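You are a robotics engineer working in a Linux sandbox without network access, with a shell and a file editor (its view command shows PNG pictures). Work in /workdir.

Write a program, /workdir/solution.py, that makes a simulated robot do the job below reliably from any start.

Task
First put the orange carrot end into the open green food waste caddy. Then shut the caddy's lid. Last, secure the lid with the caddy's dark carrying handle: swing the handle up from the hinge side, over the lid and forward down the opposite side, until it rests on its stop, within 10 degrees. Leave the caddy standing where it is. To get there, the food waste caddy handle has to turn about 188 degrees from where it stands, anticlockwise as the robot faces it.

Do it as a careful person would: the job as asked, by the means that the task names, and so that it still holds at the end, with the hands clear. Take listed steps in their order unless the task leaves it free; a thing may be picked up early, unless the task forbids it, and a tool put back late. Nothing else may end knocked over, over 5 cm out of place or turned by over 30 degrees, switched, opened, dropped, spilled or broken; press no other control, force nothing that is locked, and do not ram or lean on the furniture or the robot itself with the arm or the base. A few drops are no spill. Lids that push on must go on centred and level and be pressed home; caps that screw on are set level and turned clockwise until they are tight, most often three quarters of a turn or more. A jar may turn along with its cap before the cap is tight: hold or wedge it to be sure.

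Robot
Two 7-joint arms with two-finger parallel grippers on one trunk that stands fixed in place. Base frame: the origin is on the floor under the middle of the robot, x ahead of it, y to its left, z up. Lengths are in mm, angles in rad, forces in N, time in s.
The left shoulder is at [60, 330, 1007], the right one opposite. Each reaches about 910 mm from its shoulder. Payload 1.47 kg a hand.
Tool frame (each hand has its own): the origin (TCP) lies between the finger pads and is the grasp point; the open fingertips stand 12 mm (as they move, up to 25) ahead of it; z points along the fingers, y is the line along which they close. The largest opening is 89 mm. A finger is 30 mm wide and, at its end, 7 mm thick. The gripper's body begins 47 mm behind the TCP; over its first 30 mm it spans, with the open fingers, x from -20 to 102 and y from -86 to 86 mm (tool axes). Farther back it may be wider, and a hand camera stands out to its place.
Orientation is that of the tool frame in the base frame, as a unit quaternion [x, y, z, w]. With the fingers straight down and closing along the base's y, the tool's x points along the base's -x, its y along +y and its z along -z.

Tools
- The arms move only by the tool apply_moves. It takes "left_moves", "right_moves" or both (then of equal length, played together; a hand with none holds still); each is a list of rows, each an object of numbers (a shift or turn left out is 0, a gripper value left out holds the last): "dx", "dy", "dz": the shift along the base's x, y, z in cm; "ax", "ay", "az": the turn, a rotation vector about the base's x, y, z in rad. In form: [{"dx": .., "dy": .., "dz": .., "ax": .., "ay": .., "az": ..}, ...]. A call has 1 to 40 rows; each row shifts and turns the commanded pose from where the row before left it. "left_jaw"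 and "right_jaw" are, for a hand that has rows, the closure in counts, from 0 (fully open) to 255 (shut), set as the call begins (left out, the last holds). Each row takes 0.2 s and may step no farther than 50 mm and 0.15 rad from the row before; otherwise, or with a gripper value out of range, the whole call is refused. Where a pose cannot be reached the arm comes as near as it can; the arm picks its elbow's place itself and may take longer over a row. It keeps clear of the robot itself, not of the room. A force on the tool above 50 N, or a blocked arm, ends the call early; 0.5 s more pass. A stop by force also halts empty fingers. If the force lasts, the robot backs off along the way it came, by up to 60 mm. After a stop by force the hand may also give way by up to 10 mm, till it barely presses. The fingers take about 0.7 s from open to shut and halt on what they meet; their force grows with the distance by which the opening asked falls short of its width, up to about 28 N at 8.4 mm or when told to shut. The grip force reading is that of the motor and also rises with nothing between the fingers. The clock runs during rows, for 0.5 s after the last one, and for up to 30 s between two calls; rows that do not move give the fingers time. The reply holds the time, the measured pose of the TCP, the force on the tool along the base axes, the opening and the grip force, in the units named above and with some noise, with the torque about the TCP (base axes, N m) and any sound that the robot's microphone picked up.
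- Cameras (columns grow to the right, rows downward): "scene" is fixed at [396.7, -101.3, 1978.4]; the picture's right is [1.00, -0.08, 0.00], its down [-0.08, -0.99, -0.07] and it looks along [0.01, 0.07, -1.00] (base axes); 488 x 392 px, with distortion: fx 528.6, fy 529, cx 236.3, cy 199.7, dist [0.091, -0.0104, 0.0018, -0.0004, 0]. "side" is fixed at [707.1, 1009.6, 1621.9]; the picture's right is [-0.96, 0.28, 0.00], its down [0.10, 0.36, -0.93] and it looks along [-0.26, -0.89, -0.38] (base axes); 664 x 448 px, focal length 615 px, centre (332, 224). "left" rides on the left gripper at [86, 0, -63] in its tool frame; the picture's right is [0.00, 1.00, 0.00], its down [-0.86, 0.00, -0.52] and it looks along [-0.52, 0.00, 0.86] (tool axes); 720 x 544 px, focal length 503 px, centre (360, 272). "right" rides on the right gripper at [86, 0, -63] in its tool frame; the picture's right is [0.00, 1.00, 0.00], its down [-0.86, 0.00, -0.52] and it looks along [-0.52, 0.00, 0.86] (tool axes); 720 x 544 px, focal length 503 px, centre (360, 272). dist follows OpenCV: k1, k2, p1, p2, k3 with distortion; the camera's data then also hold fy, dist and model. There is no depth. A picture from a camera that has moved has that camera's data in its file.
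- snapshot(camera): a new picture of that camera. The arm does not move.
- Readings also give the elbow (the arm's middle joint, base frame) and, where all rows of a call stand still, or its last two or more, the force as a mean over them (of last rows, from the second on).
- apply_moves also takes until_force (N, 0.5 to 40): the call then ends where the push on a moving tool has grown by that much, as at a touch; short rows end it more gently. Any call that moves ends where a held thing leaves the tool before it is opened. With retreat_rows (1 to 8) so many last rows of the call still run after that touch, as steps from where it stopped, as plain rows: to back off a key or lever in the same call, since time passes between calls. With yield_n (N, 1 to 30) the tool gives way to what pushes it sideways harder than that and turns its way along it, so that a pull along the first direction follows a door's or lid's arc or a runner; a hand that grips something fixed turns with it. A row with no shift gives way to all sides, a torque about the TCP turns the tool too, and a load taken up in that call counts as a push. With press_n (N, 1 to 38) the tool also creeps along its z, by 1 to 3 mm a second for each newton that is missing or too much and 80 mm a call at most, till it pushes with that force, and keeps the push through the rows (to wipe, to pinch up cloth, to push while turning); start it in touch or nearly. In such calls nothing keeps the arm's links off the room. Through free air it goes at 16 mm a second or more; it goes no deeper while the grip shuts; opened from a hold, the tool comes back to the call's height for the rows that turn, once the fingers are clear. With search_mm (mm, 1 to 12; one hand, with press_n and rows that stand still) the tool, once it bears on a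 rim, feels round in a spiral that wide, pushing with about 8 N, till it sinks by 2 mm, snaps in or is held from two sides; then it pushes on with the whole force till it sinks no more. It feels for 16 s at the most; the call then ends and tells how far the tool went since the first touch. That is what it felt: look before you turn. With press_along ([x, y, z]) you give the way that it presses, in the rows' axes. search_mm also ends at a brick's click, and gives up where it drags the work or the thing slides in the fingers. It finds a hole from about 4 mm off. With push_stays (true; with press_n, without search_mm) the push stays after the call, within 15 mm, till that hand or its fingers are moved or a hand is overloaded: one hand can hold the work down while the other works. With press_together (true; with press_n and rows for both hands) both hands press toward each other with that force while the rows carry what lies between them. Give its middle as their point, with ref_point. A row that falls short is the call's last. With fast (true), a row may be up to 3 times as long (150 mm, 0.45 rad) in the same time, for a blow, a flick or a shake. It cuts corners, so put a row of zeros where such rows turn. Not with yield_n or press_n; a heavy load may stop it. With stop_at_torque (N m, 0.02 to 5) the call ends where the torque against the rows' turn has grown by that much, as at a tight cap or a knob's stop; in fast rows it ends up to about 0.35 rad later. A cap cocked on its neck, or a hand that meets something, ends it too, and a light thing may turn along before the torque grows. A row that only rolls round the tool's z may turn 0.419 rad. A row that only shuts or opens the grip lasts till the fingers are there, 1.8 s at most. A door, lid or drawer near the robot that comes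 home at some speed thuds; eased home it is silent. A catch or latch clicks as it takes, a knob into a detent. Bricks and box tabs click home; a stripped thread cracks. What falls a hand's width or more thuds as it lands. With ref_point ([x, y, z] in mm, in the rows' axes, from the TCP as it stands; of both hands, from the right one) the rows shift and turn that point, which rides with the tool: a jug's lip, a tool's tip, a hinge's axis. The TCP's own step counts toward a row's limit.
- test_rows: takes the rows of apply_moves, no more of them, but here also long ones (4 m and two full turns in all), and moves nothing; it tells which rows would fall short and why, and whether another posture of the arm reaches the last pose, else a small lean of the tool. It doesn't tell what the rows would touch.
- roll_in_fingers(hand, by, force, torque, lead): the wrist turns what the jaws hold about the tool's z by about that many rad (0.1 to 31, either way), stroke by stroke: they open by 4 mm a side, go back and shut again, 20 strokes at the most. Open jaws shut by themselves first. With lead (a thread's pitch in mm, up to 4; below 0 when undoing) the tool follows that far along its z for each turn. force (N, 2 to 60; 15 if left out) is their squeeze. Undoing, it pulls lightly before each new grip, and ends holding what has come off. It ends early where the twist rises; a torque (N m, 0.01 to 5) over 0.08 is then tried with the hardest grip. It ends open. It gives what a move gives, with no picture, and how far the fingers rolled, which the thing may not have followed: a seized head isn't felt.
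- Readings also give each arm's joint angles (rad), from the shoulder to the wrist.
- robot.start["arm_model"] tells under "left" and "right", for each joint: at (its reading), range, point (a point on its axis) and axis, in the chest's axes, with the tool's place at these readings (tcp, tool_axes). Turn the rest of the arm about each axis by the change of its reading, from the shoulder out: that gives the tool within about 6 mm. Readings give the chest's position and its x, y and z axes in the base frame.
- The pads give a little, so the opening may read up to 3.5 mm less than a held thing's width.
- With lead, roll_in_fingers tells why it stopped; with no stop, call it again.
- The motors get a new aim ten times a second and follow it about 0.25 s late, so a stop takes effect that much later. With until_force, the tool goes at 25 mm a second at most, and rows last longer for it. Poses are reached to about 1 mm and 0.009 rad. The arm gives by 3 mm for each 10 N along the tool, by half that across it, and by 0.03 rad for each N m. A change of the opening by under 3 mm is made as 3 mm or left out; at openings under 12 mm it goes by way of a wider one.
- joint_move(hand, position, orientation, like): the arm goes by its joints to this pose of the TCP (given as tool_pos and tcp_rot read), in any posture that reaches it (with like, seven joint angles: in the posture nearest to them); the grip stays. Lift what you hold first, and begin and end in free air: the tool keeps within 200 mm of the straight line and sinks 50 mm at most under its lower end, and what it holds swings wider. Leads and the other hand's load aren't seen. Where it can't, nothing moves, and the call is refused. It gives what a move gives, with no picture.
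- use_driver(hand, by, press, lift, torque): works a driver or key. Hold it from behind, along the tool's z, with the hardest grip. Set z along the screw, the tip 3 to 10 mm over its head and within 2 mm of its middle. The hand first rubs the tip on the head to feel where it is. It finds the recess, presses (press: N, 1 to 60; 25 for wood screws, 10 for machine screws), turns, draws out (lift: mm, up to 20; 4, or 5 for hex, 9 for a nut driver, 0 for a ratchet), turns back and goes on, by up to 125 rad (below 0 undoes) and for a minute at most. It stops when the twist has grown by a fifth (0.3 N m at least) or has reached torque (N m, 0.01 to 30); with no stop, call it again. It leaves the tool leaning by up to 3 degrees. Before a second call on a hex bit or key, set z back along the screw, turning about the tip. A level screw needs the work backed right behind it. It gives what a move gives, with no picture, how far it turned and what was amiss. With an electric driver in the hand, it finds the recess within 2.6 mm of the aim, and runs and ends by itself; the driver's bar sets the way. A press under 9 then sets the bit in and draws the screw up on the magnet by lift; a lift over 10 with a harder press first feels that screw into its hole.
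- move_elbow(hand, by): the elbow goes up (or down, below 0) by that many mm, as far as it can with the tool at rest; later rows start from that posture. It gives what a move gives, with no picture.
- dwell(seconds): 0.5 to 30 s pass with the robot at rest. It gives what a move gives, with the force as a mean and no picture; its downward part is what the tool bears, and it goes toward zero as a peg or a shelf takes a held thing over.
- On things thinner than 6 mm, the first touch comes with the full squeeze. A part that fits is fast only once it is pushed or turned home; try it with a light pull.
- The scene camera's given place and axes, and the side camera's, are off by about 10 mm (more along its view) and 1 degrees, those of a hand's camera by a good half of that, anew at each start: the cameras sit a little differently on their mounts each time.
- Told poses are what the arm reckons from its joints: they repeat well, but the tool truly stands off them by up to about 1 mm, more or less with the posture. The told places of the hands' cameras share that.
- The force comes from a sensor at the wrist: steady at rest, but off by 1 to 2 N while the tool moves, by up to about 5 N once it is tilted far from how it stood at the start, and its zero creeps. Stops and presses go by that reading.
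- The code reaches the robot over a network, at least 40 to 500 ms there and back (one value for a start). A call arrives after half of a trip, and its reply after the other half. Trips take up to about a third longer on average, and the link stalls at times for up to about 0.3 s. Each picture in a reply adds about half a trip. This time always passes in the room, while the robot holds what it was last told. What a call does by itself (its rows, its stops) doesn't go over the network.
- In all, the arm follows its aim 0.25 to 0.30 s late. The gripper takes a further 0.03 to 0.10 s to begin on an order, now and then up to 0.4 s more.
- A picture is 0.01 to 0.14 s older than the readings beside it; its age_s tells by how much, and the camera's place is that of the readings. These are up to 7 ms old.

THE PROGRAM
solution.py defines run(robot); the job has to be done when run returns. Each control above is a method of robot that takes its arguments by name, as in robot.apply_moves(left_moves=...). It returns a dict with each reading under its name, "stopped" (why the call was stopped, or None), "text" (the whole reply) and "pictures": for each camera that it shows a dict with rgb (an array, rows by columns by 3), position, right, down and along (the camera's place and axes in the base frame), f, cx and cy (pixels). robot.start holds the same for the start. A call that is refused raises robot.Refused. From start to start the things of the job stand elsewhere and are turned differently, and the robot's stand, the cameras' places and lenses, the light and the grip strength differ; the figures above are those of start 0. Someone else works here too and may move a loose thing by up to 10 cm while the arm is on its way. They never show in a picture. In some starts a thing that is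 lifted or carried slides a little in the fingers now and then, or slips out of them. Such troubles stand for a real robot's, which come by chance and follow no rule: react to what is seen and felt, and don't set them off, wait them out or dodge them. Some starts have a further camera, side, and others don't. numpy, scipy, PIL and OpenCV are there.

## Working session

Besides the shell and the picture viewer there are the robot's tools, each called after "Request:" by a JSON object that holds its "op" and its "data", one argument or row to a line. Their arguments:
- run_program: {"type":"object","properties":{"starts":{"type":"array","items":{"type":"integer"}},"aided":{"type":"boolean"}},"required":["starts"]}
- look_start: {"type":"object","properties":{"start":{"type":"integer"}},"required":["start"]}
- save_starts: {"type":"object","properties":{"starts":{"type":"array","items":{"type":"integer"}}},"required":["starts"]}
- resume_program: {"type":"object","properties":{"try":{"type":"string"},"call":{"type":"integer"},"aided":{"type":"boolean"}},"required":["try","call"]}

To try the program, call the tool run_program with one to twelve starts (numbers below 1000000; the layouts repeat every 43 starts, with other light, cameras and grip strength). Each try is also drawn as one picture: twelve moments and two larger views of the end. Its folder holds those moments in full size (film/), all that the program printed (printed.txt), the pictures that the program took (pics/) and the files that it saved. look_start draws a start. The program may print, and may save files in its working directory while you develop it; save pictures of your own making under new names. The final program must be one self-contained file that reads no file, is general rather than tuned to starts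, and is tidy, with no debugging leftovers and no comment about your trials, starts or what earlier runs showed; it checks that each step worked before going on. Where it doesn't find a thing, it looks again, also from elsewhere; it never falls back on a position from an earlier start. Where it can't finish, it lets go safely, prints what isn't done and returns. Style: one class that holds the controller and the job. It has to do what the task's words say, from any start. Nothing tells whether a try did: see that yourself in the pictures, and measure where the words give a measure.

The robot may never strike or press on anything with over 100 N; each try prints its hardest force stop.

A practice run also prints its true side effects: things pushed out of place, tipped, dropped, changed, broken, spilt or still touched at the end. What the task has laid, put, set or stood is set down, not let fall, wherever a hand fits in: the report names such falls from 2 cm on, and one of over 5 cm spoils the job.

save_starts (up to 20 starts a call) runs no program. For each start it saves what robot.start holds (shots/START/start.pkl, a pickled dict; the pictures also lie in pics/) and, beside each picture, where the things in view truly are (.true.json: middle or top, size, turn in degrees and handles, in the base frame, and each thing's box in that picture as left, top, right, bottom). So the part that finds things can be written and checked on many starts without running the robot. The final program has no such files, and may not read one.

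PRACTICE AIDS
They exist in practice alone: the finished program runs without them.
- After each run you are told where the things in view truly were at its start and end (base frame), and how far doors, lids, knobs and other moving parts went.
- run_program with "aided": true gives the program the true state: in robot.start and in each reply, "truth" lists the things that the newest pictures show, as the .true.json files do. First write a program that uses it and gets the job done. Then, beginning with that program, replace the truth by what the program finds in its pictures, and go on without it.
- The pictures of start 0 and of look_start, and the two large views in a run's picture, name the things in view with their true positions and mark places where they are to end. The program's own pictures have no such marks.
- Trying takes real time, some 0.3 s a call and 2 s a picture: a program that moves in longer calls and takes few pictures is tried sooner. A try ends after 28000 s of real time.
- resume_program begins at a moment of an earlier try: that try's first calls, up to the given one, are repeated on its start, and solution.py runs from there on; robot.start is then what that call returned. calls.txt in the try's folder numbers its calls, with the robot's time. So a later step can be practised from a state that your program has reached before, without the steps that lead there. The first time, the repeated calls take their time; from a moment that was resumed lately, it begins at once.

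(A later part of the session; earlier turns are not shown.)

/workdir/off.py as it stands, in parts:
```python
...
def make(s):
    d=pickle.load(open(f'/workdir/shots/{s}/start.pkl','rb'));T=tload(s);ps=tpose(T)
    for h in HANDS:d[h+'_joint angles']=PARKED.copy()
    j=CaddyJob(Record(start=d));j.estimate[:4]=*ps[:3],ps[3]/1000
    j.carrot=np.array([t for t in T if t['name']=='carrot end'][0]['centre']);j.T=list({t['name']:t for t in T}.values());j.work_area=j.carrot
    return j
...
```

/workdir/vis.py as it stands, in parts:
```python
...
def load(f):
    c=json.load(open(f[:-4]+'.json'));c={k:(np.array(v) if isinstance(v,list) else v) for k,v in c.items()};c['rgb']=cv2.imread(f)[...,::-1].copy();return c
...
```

Request:
{"op": "run_program", "data": {
  "starts": [4,10,14,19,22,6],
  "aided": true
}}

```text
start 4: the program ran to its end; ended at 229 s after 97 calls; force stops 0; side effects: none; picture: runs/022_start4/film.png
truly, at the start (base frame, mm): carrot end middle [713.0, 317.0, 912.0], turned 52.0 degrees; food waste caddy middle [439.0, -102.0, 994.0], turned -150.0 degrees; food waste caddy lid middle [504.0, -215.0, 1179.0], turned to 108.0 degrees (shut 0.0, open 108.0); food waste caddy handle middle [486.0, -183.0, 1053.0], turned to -94.0 degrees (shut -94.0, open 94.0); spray bottle trigger middle [458.0, -354.0, 1125.0], turned to -0.0 degrees (shut 0.0, open 20.0); limescale spray trigger middle [573.0, -352.0, 1125.0], turned to -0.0 degrees (shut 0.0, open 20.0); spray bottle middle [488.0, -375.0, 1035.0], turned -35.0 degrees; limescale spray middle [601.0, -375.0, 1035.0], turned -39.0 degrees
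truly, at the end (base frame, mm): food waste caddy middle [444.0, -103.0, 994.0], turned -147.0 degrees; food waste caddy lid middle [443.0, -102.0, 1095.0], turned to -0.0 degrees (shut 0.0, open 108.0); food waste caddy handle middle [393.0, -25.0, 1053.0], turned to 94.0 degrees (shut -94.0, open 94.0); spray bottle trigger middle [458.0, -354.0, 1125.0], turned to -0.0 degrees (shut 0.0, open 20.0); limescale spray trigger middle [573.0, -352.0, 1125.0], turned to -0.0 degrees (shut 0.0, open 20.0); spray bottle middle [488.0, -375.0, 1035.0], turned -35.0 degrees; limescale spray middle [601.0, -375.0, 1035.0], turned -39.0 degrees
truly, parts that move: food waste caddy lid turns from 0 (shut) to 108 (open) degrees: 108 at the start, -0 to 108 on the way, -0 at the end; food waste caddy handle turns from -94 (shut) to 94 (open) degrees: -94 at the start, -94 to 94 on the way, 94 at the end; spray bottle trigger turns from 0 (shut) to 20 (open) degrees: -0 at the start, -0 to -0 on the way, -0 at the end; limescale spray trigger turns from 0 (shut) to 20 (open) degrees: -0 at the start, -0 to -0 on the way, -0 at the end; top kitchen unit drawer slides from 0 (shut) to 460 (open) mm: 0 at the start, 0 to 0 on the way, 0 at the end; pan cupboard door turns from 0 (shut) to 108 (open) degrees: 0 at the start, 0 to 0 on the way, 0 at the end

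start 10: the program ran to its end; ended at 255 s after 111 calls; force stops 0; side effects: none; picture: runs/022_start10/film.png
truly, at the start (base frame, mm): carrot end middle [695.0, 305.0, 912.0], turned -113.0 degrees; food waste caddy middle [447.0, -112.0, 994.0], turned -134.0 degrees; food waste caddy lid middle [540.0, -203.0, 1179.0], turned to 108.0 degrees (shut 0.0, open 108.0); food waste caddy handle middle [514.0, -177.0, 1053.0], turned to -94.0 degrees (shut -94.0, open 94.0); spray bottle trigger middle [458.0, -354.0, 1125.0], turned to -0.0 degrees (shut 0.0, open 20.0); limescale spray trigger middle [573.0, -352.0, 1125.0], turned to -0.0 degrees (shut 0.0, open 20.0); spray bottle middle [488.0, -375.0, 1035.0], turned -35.0 degrees; limescale spray middle [601.0, -375.0, 1035.0], turned -39.0 degrees
truly, at the end (base frame, mm): food waste caddy middle [448.0, -114.0, 994.0], turned -134.0 degrees; food waste caddy lid middle [447.0, -113.0, 1095.0], turned to -0.0 degrees (shut 0.0, open 108.0); food waste caddy handle middle [380.0, -49.0, 1053.0], turned to 94.0 degrees (shut -94.0, open 94.0); spray bottle trigger middle [458.0, -354.0, 1125.0], turned to -0.0 degrees (shut 0.0, open 20.0); limescale spray trigger middle [573.0, -352.0, 1125.0], turned to -0.0 degrees (shut 0.0, open 20.0); spray bottle middle [488.0, -375.0, 1035.0], turned -35.0 degrees; limescale spray middle [601.0, -375.0, 1035.0], turned -39.0 degrees
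truly, parts that move: food waste caddy lid turns from 0 (shut) to 108 (open) degrees: 108 at the start, -0 to 108 on the way, -0 at the end; food waste caddy handle turns from -94 (shut) to 94 (open) degrees: -94 at the start, -94 to 94 on the way, 94 at the end; spray bottle trigger turns from 0 (shut) to 20 (open) degrees: -0 at the start, -0 to -0 on the way, -0 at the end; limescale spray trigger turns from 0 (shut) to 20 (open) degrees: -0 at the start, -0 to -0 on the way, -0 at the end; top kitchen unit drawer slides from 0 (shut) to 460 (open) mm: 0 at the start, 0 to 0 on the way, 0 at the end; second kitchen unit drawer slides from 0 (shut) to 460 (open) mm: 0 at the start, 0 to 0 on the way, 0 at the end; pan cupboard door turns from 0 (shut) to 108 (open) degrees: 0 at the start, 0 to 0 on the way, 0 at the end

start 14: the program ran to its end; ended at 234 s after 100 calls; force stops 0; side effects: none; picture: runs/022_start14/film.png
truly, at the start (base frame, mm): carrot end middle [760.0, 380.0, 912.0], turned -46.0 degrees; food waste caddy middle [537.0, 32.0, 994.0], turned 50.0 degrees; food waste caddy lid middle [437.0, 116.0, 1179.0], turned to 108.0 degrees (shut 0.0, open 108.0); food waste caddy handle middle [465.0, 92.0, 1053.0], turned to -94.0 degrees (shut -94.0, open 94.0); spray bottle trigger middle [458.0, -354.0, 1125.0], turned to -0.0 degrees (shut 0.0, open 20.0); limescale spray trigger middle [573.0, -352.0, 1125.0], turned to -0.0 degrees (shut 0.0, open 20.0); spray bottle middle [488.0, -375.0, 1035.0], turned -35.0 degrees; limescale spray middle [601.0, -375.0, 1035.0], turned -39.0 degrees
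truly, at the end (base frame, mm): food waste caddy middle [537.0, 35.0, 994.0], turned 50.0 degrees; food waste caddy lid middle [538.0, 34.0, 1095.0], turned to -0.0 degrees (shut 0.0, open 108.0); food waste caddy handle middle [609.0, -25.0, 1053.0], turned to 94.0 degrees (shut -94.0, open 94.0); spray bottle trigger middle [458.0, -354.0, 1125.0], turned to -0.0 degrees (shut 0.0, open 20.0); limescale spray trigger middle [573.0, -352.0, 1125.0], turned to -0.0 degrees (shut 0.0, open 20.0); spray bottle middle [488.0, -375.0, 1035.0], turned -35.0 degrees; limescale spray middle [601.0, -375.0, 1035.0], turned -39.0 degrees
truly, parts that move: food waste caddy lid turns from 0 (shut) to 108 (open) degrees: 108 at the start, -0 to 108 on the way, -0 at the end; food waste caddy handle turns from -94 (shut) to 94 (open) degrees: -94 at the start, -94 to 94 on the way, 94 at the end; spray bottle trigger turns from 0 (shut) to 20 (open) degrees: -0 at the start, -0 to -0 on the way, -0 at the end; limescale spray trigger turns from 0 (shut) to 20 (open) degrees: -0 at the start, -0 to -0 on the way, -0 at the end; top kitchen unit drawer slides from 0 (shut) to 460 (open) mm: 0 at the start, 0 to 0 on the way, 0 at the end

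start 19: the program ran to its end; ended at 270 s after 123 calls; force stops 0; side effects: none; picture: runs/022_start19/film.png
truly, at the start (base frame, mm): carrot end middle [585.0, 163.0, 912.0], turned 49.0 degrees; food waste caddy middle [624.0, -182.0, 994.0], turned 94.0 degrees; food waste caddy lid middle [494.0, -192.0, 1179.0], turned to 108.0 degrees (shut 0.0, open 108.0); food waste caddy handle middle [531.0, -189.0, 1053.0], turned to -94.0 degrees (shut -94.0, open 94.0)
truly, at the end (base frame, mm): food waste caddy middle [623.0, -182.0, 994.0], turned 95.0 degrees; food waste caddy lid middle [624.0, -182.0, 1095.0], turned to -0.0 degrees (shut 0.0, open 108.0); food waste caddy handle middle [716.0, -174.0, 1053.0], turned to 94.0 degrees (shut -94.0, open 94.0)
truly, parts that move: food waste caddy lid turns from 0 (shut) to 108 (open) degrees: 108 at the start, -0 to 108 on the way, -0 at the end; food waste caddy handle turns from -94 (shut) to 94 (open) degrees: -94 at the start, -94 to 94 on the way, 94 at the end; top kitchen unit drawer slides from 0 (shut) to 460 (open) mm: 0 at the start, 0 to 0 on the way, 0 at the end; second kitchen unit drawer slides from 0 (shut) to 460 (open) mm: 0 at the start, 0 to 0 on the way, 0 at the end; limescale spray trigger turns from 0 (shut) to 20 (open) degrees: -0 at the start, -0 to -0 on the way, -0 at the end; spray bottle trigger turns from 0 (shut) to 20 (open) degrees: -0 at the start, -0 to -0 on the way, -0 at the end

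start 22: the program ran to its end; ended at 278 s after 106 calls; force stops 1, the hardest at 72 N; side effects: none; picture: runs/022_start22/film.png
truly, at the start (base frame, mm): carrot end middle [706.0, 116.0, 912.0], turned -105.0 degrees; food waste caddy middle [612.0, -51.0, 994.0], turned -109.0 degrees; food waste caddy lid middle [735.0, -93.0, 1179.0], turned to 108.0 degrees (shut 0.0, open 108.0); food waste caddy handle middle [701.0, -81.0, 1053.0], turned to -94.0 degrees (shut -94.0, open 94.0)
truly, at the end (base frame, mm): food waste caddy middle [615.0, -55.0, 994.0], turned -109.0 degrees; food waste caddy lid middle [614.0, -55.0, 1095.0], turned to -0.0 degrees (shut 0.0, open 108.0); food waste caddy handle middle [526.0, -25.0, 1053.0], turned to 94.0 degrees (shut -94.0, open 94.0)
truly, parts that move: food waste caddy lid turns from 0 (shut) to 108 (open) degrees: 108 at the start, -0 to 108 on the way, -0 at the end; food waste caddy handle turns from -94 (shut) to 94 (open) degrees: -94 at the start, -94 to 94 on the way, 94 at the end; spray bottle trigger turns from 0 (shut) to 20 (open) degrees: -0 at the start, -0 to -0 on the way, -0 at the end; limescale spray trigger turns from 0 (shut) to 20 (open) degrees: -0 at the start, -0 to -0 on the way, -0 at the end; pan cupboard door turns from 0 (shut) to 108 (open) degrees: 0 at the start, 0 to 0 on the way, 0 at the end

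start 6: the program ran to its end; ended at 220 s after 104 calls; force stops 0; side effects: none; picture: runs/022_start6/film.png
truly, at the start (base frame, mm): carrot end middle [911.0, 315.0, 912.0], turned 19.0 degrees; food waste caddy middle [684.0, 113.0, 994.0], turned 121.0 degrees; food waste caddy lid middle [573.0, 46.0, 1179.0], turned to 108.0 degrees (shut 0.0, open 108.0); food waste caddy handle middle [604.0, 65.0, 1053.0], turned to -94.0 degrees (shut -94.0, open 94.0); spray bottle trigger middle [529.0, -354.0, 1125.0], turned to -0.0 degrees (shut 0.0, open 20.0); limescale spray trigger middle [643.0, -352.0, 1125.0], turned to -0.0 degrees (shut 0.0, open 20.0); spray bottle middle [559.0, -375.0, 1035.0], turned -35.0 degrees; limescale spray middle [672.0, -375.0, 1035.0], turned -39.0 degrees
truly, at the end (base frame, mm): food waste caddy middle [684.0, 112.0, 994.0], turned 121.0 degrees; food waste caddy lid middle [685.0, 113.0, 1095.0], turned to -0.0 degrees (shut 0.0, open 108.0); food waste caddy handle middle [764.0, 161.0, 1053.0], turned to 94.0 degrees (shut -94.0, open 94.0); spray bottle trigger middle [529.0, -354.0, 1125.0], turned to -0.0 degrees (shut 0.0, open 20.0); spray bottle middle [559.0, -375.0, 1035.0], turned -35.0 degrees; limescale spray trigger middle [643.0, -352.0, 1125.0], turned to -0.0 degrees (shut 0.0, open 20.0)
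truly, parts that move: food waste caddy lid turns from 0 (shut) to 108 (open) degrees: 108 at the start, -0 to 108 on the way, -0 at the end; food waste caddy handle turns from -94 (shut) to 94 (open) degrees: -94 at the start, -94 to 94 on the way, 94 at the end; spray bottle trigger turns from 0 (shut) to 20 (open) degrees: -0 at the start, -0 to -0 on the way, -0 at the end; limescale spray trigger turns from 0 (shut) to 20 (open) degrees: -0 at the start, -0 to -0 on the way, -0 at the end; top kitchen unit drawer slides from 0 (shut) to 460 (open) mm: 0 at the start, 0 to 0 on the way, 0 at the end; second kitchen unit drawer slides from 0 (shut) to 460 (open) mm: 0 at the start, 0 to 0 on the way, 0 at the end
```

```bash
cd /workdir && python rep.py 022
```

```text
== runs/022_start10 63
[  18.0] spot_carrot True [694.65 307.13 910.41] | T [695.0, 305.0, 912.0] (0.0s)
[  60.9] spot_carrot True [695.1  304.87 911.81] | T [695.0, 305.0, 912.0] (0.0s)
    83 apply_moves 16 ['heard: click'] 1125.8 [-3.6, 0.5, 16.2]
[ 173.1] move right False miss [  0.08  -0.77 -10.55] F [-0.1  0.3  0. ] w 0.0 stop None [] (0.0s)
[ 174.2] best_plan <lambda> left cost 4.8 fault 0.50 v [-0.42 -0.96 -0.07  2.4   0.03  1.87] q [-0.65  0.66  1.13  1.81  1.22  0.86 -0.5 ] (37.1s)
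   POSTURE off [ 0.11  0.05 -0.11  0.02 -0.23 -0.05  0.16]
[ 244.1] measure_handle -5.007493188010884 (0.0s)
   HOP 106 crowd [ 0.38  0.23  0.03 -0.2  -0.48 -0.79 -1.14 -1.51] dq 0.02
== runs/022_start14 58
[  18.7] spot_carrot True [771.12 378.39 911.95] | T [760.0, 380.0, 912.0] (0.0s)
[  18.7] best_plan put_path left cost 2.7 fault 0.36 v [  0.    14.32 -19.29  -0.02  -0.37   0.77] q [-0.13  0.91  1.57  0.62 -0.67  2.03 -2.72] (10.3s)
[  53.8] spot_carrot True [761.04 379.05 913.29] | T [760.0, 380.0, 912.0] (0.0s)
   MOVED 59 apply_moves food waste caddy [537.0, 32.0, 994.0] 50.0 -> [537.0, 34.0, 994.0] 50.0
    74 apply_moves 10 ['heard: click'] 1129.0 [0.4, -1.0, 6.7]
[ 225.6] measure_handle -5.7129228100606975 (0.0s)
== runs/022_start19 85
[  15.4] spot_carrot True [584.51 164.37 906.56] | T [585.0, 163.0, 912.0] (0.0s)
[  15.4] best_plan put_path left cost 4.7 fault 0.59 v [  0.     7.66 -21.01   0.03  -0.41   0.89] q [ 0.05  0.81  1.36  1.02 -1.02  1.27 -1.09] (90.0s)
   REFUSED joint_move it found no way there; nothing moved
[  59.1] hop_along left False dq 0.68 STOP None (0.0s)
   REFUSED joint_move it found no way there; nothing moved
[  59.1] hop_along left False dq 0.68 STOP None (0.0s)
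   REFUSED joint_move it found no way there; nothing moved
[  59.1] hop_along left False dq 0.68 STOP None (0.0s)
   REFUSED joint_move it found no way there; nothing moved
[  59.1] hop_along left False dq 0.68 STOP None (0.0s)
   REFUSED joint_move it found no way there; nothing moved
[  59.1] hop_along left False dq 0.68 STOP None (0.0s)
   REFUSED joint_move it found no way there; nothing moved
[  59.1] hop_along left False dq 0.68 STOP None (0.0s)
   REFUSED joint_move it found no way there; nothing moved
[  59.1] hop_along left False dq 0.68 STOP None (0.0s)
   REFUSED joint_move it found no way there; nothing moved
[  59.1] hop_along left False dq 0.68 STOP None (0.0s)
[  81.9] spot_carrot True [583.25 163.13 912.89] | T [585.0, 163.0, 912.0] (0.0s)
    84 apply_moves 16 ['heard: click'] 1128.9 [-0.3, -0.2, 16.2]
[ 203.6] move right False miss [ -0.68   0.79 -15.21] F [ 0.2  0.3 -0.4] w 0.0 stop None [] (0.0s)
[ 257.9] measure_handle None (0.0s)
[ 264.0] measure_handle -7.453445065176897 (0.0s)
== runs/022_start22 60
[  21.4] spot_carrot True [707.16 115.67 913.38] | T [706.0, 116.0, 912.0] (0.0s)
[  54.7] best_plan pick_path right cost 3.4 fault 0.20 v [-3.47 -0.79  0.24] q [-1.78 -1.49  1.22  0.93  1.18  1.32  0.76] (2.9s)
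   MOVED 33 joint_move food waste caddy [612.0, -51.0, 994.0] -109.0 -> [613.0, -53.0, 994.0] -109.0
   HOP 33 crowd [-1.4  -0.75 -0.21  0.16  0.28  0.4   1.17  1.78] dq 0.07
[  74.5] hop_along right False dq 0.07 STOP stopped (right hand): the force on the tool passed its limit at 72 N (the readings are from after the stop); the commanded pose is now the measured one (0.0s)
   HOP 34 crowd [ 1.78  1.1   0.18 -0.82 -1.88 -2.94 -3.   -2.95] dq 0.03
[  81.6] spot_carrot True [706.59 116.58 911.42] | T [706.0, 116.0, 912.0] (0.0s)
    81 apply_moves 16 ['heard: click'] 1127.6 [-2.4, 0.1, 16.0]
[ 208.1] move right False miss [  0.11  -1.13 -12.51] F [0.3 0.3 0. ] w 0.0 stop None [] (0.0s)
[ 268.9] measure_handle -4.805505685218416 (0.0s)
== runs/022_start4 61
[  14.9] spot_carrot True [708.06 321.78 914.99] | T [713.0, 317.0, 912.0] (0.0s)
[  43.9] spot_carrot True [712.91 319.58 912.07] | T [713.0, 317.0, 912.0] (0.0s)
    71 apply_moves 16 ['heard: click'] 1125.6 [-4.1, -1.7, 16.4]
[ 150.2] move right False miss [ 0.92 -1.49 -8.8 ] F [-0.1 -0.4  0.5] w 0.0 stop None [] (0.0s)
[ 151.2] best_plan <lambda> left cost 3.6 fault 0.42 v [ 0.98 -0.45 -0.07  2.25  0.44  1.39] q [ 0.7   0.46  0.97  1.6  -1.48  1.47 -2.94] (36.9s)
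   MOVED 89 apply_moves food waste caddy [440.0, -104.0, 994.0] -149.0 -> [444.0, -103.0, 994.0] -147.0
   BOTTLE move 59
[ 224.7] measure_handle -5.407862407862393 (0.0s)
== runs/022_start6 63
[  17.2] spot_carrot True [911.34 318.96 911.25] | T [911.0, 315.0, 912.0] (0.0s)
[  50.2] spot_carrot True [911.9  316.18 913.6 ] | T [911.0, 315.0, 912.0] (0.0s)
    70 apply_moves 10 ['heard: click'] 1131.1 [2.6, 0.7, 6.4]
[ 201.5] measure_handle None (0.0s)
[ 208.3] measure_handle None (0.0s)
[ 213.7] measure_handle -7.293598233995572 (0.0s)
```

```bash
cd /workdir; cut -c1-220 runs/022_start22/dev.txt | sed -n 1,26p; cat > t.py <<'E'
from off import *
st,log=pickle.load(open('runs/022_start22/log.pkl','rb'))
j=make(22)
for i in range(22,38):
    n,k,r,est,h=log[i]
    if n!='snapshot':print(i+1,n,np.array(k.get('like',[])),np.array(r['right_joint angles']),r['right_tool_pos'],r['right_ft_force'],r['clock'])
E
python t.py
```

```text
[  14.8] hop_along left True dq 0.01  (0.0s)
[  21.4] hop_along right True dq 0.01  (0.0s)
Done: find the caddy
[  21.4] spot_carrot True [707.16 115.67 913.38] | T [706.0, 116.0, 912.0] (0.0s)
[  21.4] best_plan put_path right cost 0.1 fault 0.04 v [ 0.   -6.94 24.72 -0.13  0.02  0.95] q [ 0.29  0.13  0.15  1.39  0.11  1.35 -0.1 ] (10.2s)
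[  21.4] best_plan <lambda> right cost 0.1 fault 0.00 v [ -2.28   1.08 520.     0.82] q [-0.2  -0.56  0.22  1.59  0.41  1.19  0.14] (0.4s)
[  37.2] hop_along right True dq 0.02  (0.0s)
[  38.6] look ('right',) True o [612.29 -52.84 901.41] yaw 160.5 lid 108.0 sd [2.3  3.67 4.63] | T [612.0, -51.0, 994.0] yaw -109.0 lid 108.0 h -94.0 (0.3s)
[  38.6] best_plan <lambda> right cost 0.1 fault 0.00 v [ -3.61   0.74 518.98  -1.34] q [-0.11 -0.75  0.83  1.74 -0.07  1.04 -0.27] (0.3s)
[  44.5] hop_along right True dq 0.00  (0.0s)
[  45.9] look ('right',) True o [613.08 -50.11 898.82] yaw 160.9 lid 108.1 sd [1.56 1.22 1.74] | T [612.0, -51.0, 994.0] yaw -109.0 lid 108.0 h -94.0 (0.3s)
[  45.9] best_plan <lambda> right cost 0.2 fault 0.00 v [ -1.4    0.5  430.74   2.53] q [-0.15  0.49 -0.28  0.71  0.86  1.88  0.86] (0.3s)
[  53.3] hop_along right True dq 0.03  (0.0s)
[  54.7] look ('right',) True o [611.58 -49.67 899.44] yaw 161.0 lid 108.5 sd [1.18 1.21 1.2 ] | T [612.0, -51.0, 994.0] yaw -109.0 lid 108.0 h -94.0 (0.3s)
[  54.7] best_plan pick_path right cost 3.4 fault 0.20 v [-3.47 -0.79  0.24] q [-1.78 -1.49  1.22  0.93  1.18  1.32  0.76] (2.9s)
   MOVED 33 joint_move food waste caddy [612.0, -51.0, 994.0] -109.0 -> [613.0, -53.0, 994.0] -109.0
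   HOP 33 crowd [-1.4  -0.75 -0.21  0.16  0.28  0.4   1.17  1.78] dq 0.07
[  74.5] hop_along right False dq 0.07 STOP stopped (right hand): the force on the tool passed its limit at 72 N (the readings are from after the stop); the commanded pose is now the measured one (0.0s)
   HOP 34 crowd [ 1.78  1.1   0.18 -0.82 -1.88 -2.94 -3.   -2.95] dq 0.03
[  80.2] hop_along right True dq 0.00  (0.0s)
[  81.6] look ('right',) True o [612.34 -51.69 899.42] yaw 161.0 lid 108.4 sd [1.27 1.27 1.2 ] | T [613.0, -53.0, 994.0] yaw -109.0 lid 108.0 h -94.0 (0.2s)
[  81.6] spot_carrot True [706.59 116.58 911.42] | T [706.0, 116.0, 912.0] (0.0s)
[  81.6] adapt ok (0.6s)
[  89.5] move right True miss [ 0.63 -0.01 -0.81] F [0.1 0.  0.2] w 70.0 stop None [] (0.0s)
[  97.1] move right True miss [-0.82 -0.38  0.15] F [-0.1  0.   0.1] w 32.9 stop None [] (0.0s)
[ 107.5] hop_along right True dq 0.05  (0.0s)
23 dwell [] [-0.17  0.49 -0.25  0.71  0.84  1.88  0.86] [636.7, -325.6, 1258.1] [-0.3, -0.4, -0.2] 54.7
27 apply_moves [] [-0.17  0.49 -0.25  0.71  0.84  1.88  0.86] [636.7, -325.6, 1258.1] [-0.3, -0.2, 0.1] 62.0
28 joint_move [-0.51  0.19  0.29  1.15  0.82  1.71  0.81] [-0.5   0.19  0.28  1.15  0.83  1.71  0.81] [584.0, -270.4, 1292.2] [-0.4, -0.4, -0.2] 65.9
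29 joint_move [-0.9  -0.12  0.72  1.39  0.91  1.6   0.89] [-0.86 -0.12  0.69  1.39  0.9   1.59  0.9 ] [534.8, -190.1, 1326.7] [-0.3, -0.4, -0.2] 67.5
30 joint_move [-1.23 -0.47  0.95  1.42  0.93  1.52  0.92] [-1.17 -0.43  0.94  1.42  0.88  1.49  0.94] [533.6, -139.7, 1323.8] [-0.1, 0.0, -0.1] 69.0
31 joint_move [-1.49 -0.92  1.08  1.26  0.99  1.44  0.86] [-1.47 -0.89  1.1   1.27  0.95  1.41  0.87] [568.6, -21.6, 1287.8] [-0.2, 0.1, 0.2] 71.4
32 joint_move [-1.72 -1.37  1.19  1.    1.14  1.34  0.78] [-1.71 -1.35  1.22  1.    1.1   1.33  0.78] [633.1, 116.7, 1095.3] [-0.1, 0.0, 0.7] 73.1
33 joint_move [-1.78 -1.49  1.22  0.93  1.18  1.32  0.76] [-1.75 -1.42  1.23  0.94  1.13  1.33  0.77] [640.5, 129.4, 1054.9] [0.0, -0.1, 1.0] 74.5
34 joint_move [-1.74 -1.46  1.21  0.87  1.16  1.31  0.77] [-1.72 -1.45  1.23  0.89  1.12  1.3   0.77] [620.3, 176.6, 1038.3] [-0.1, 0.4, 0.0] 78.2
35 joint_move [-1.78 -1.49  1.22  0.93  1.18  1.32  0.76] [-1.77 -1.49  1.22  0.93  1.18  1.32  0.75] [648.5, 135.9, 1013.3] [0.1, 0.0, 0.2] 80.2
36 dwell [] [-1.77 -1.49  1.22  0.93  1.18  1.32  0.75] [648.5, 136.0, 1013.4] [-0.1, 0.0, 0.3] 81.6
```

```bash
cd /workdir; ls; wc -l src/*.py
```

```text
__pycache__
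balls.py
blobs.py
build.sh
camerr.pkl
dbg.py
dev.py
job.py
lib.py
m2.py
mont.py
off.py
off2.py
off3.py
ov.py
ov2.py
pics
rep.py
runs
shape.py
shots
sol_dev.py
solution.py
src
start0
summ.py
t.py
tsee.py
view
vis.py
  182 src/a_head.py
   45 src/b_init.py
  284 src/b_see.py
  342 src/c_plan.py
  277 src/d_job.py
 1130 total
```

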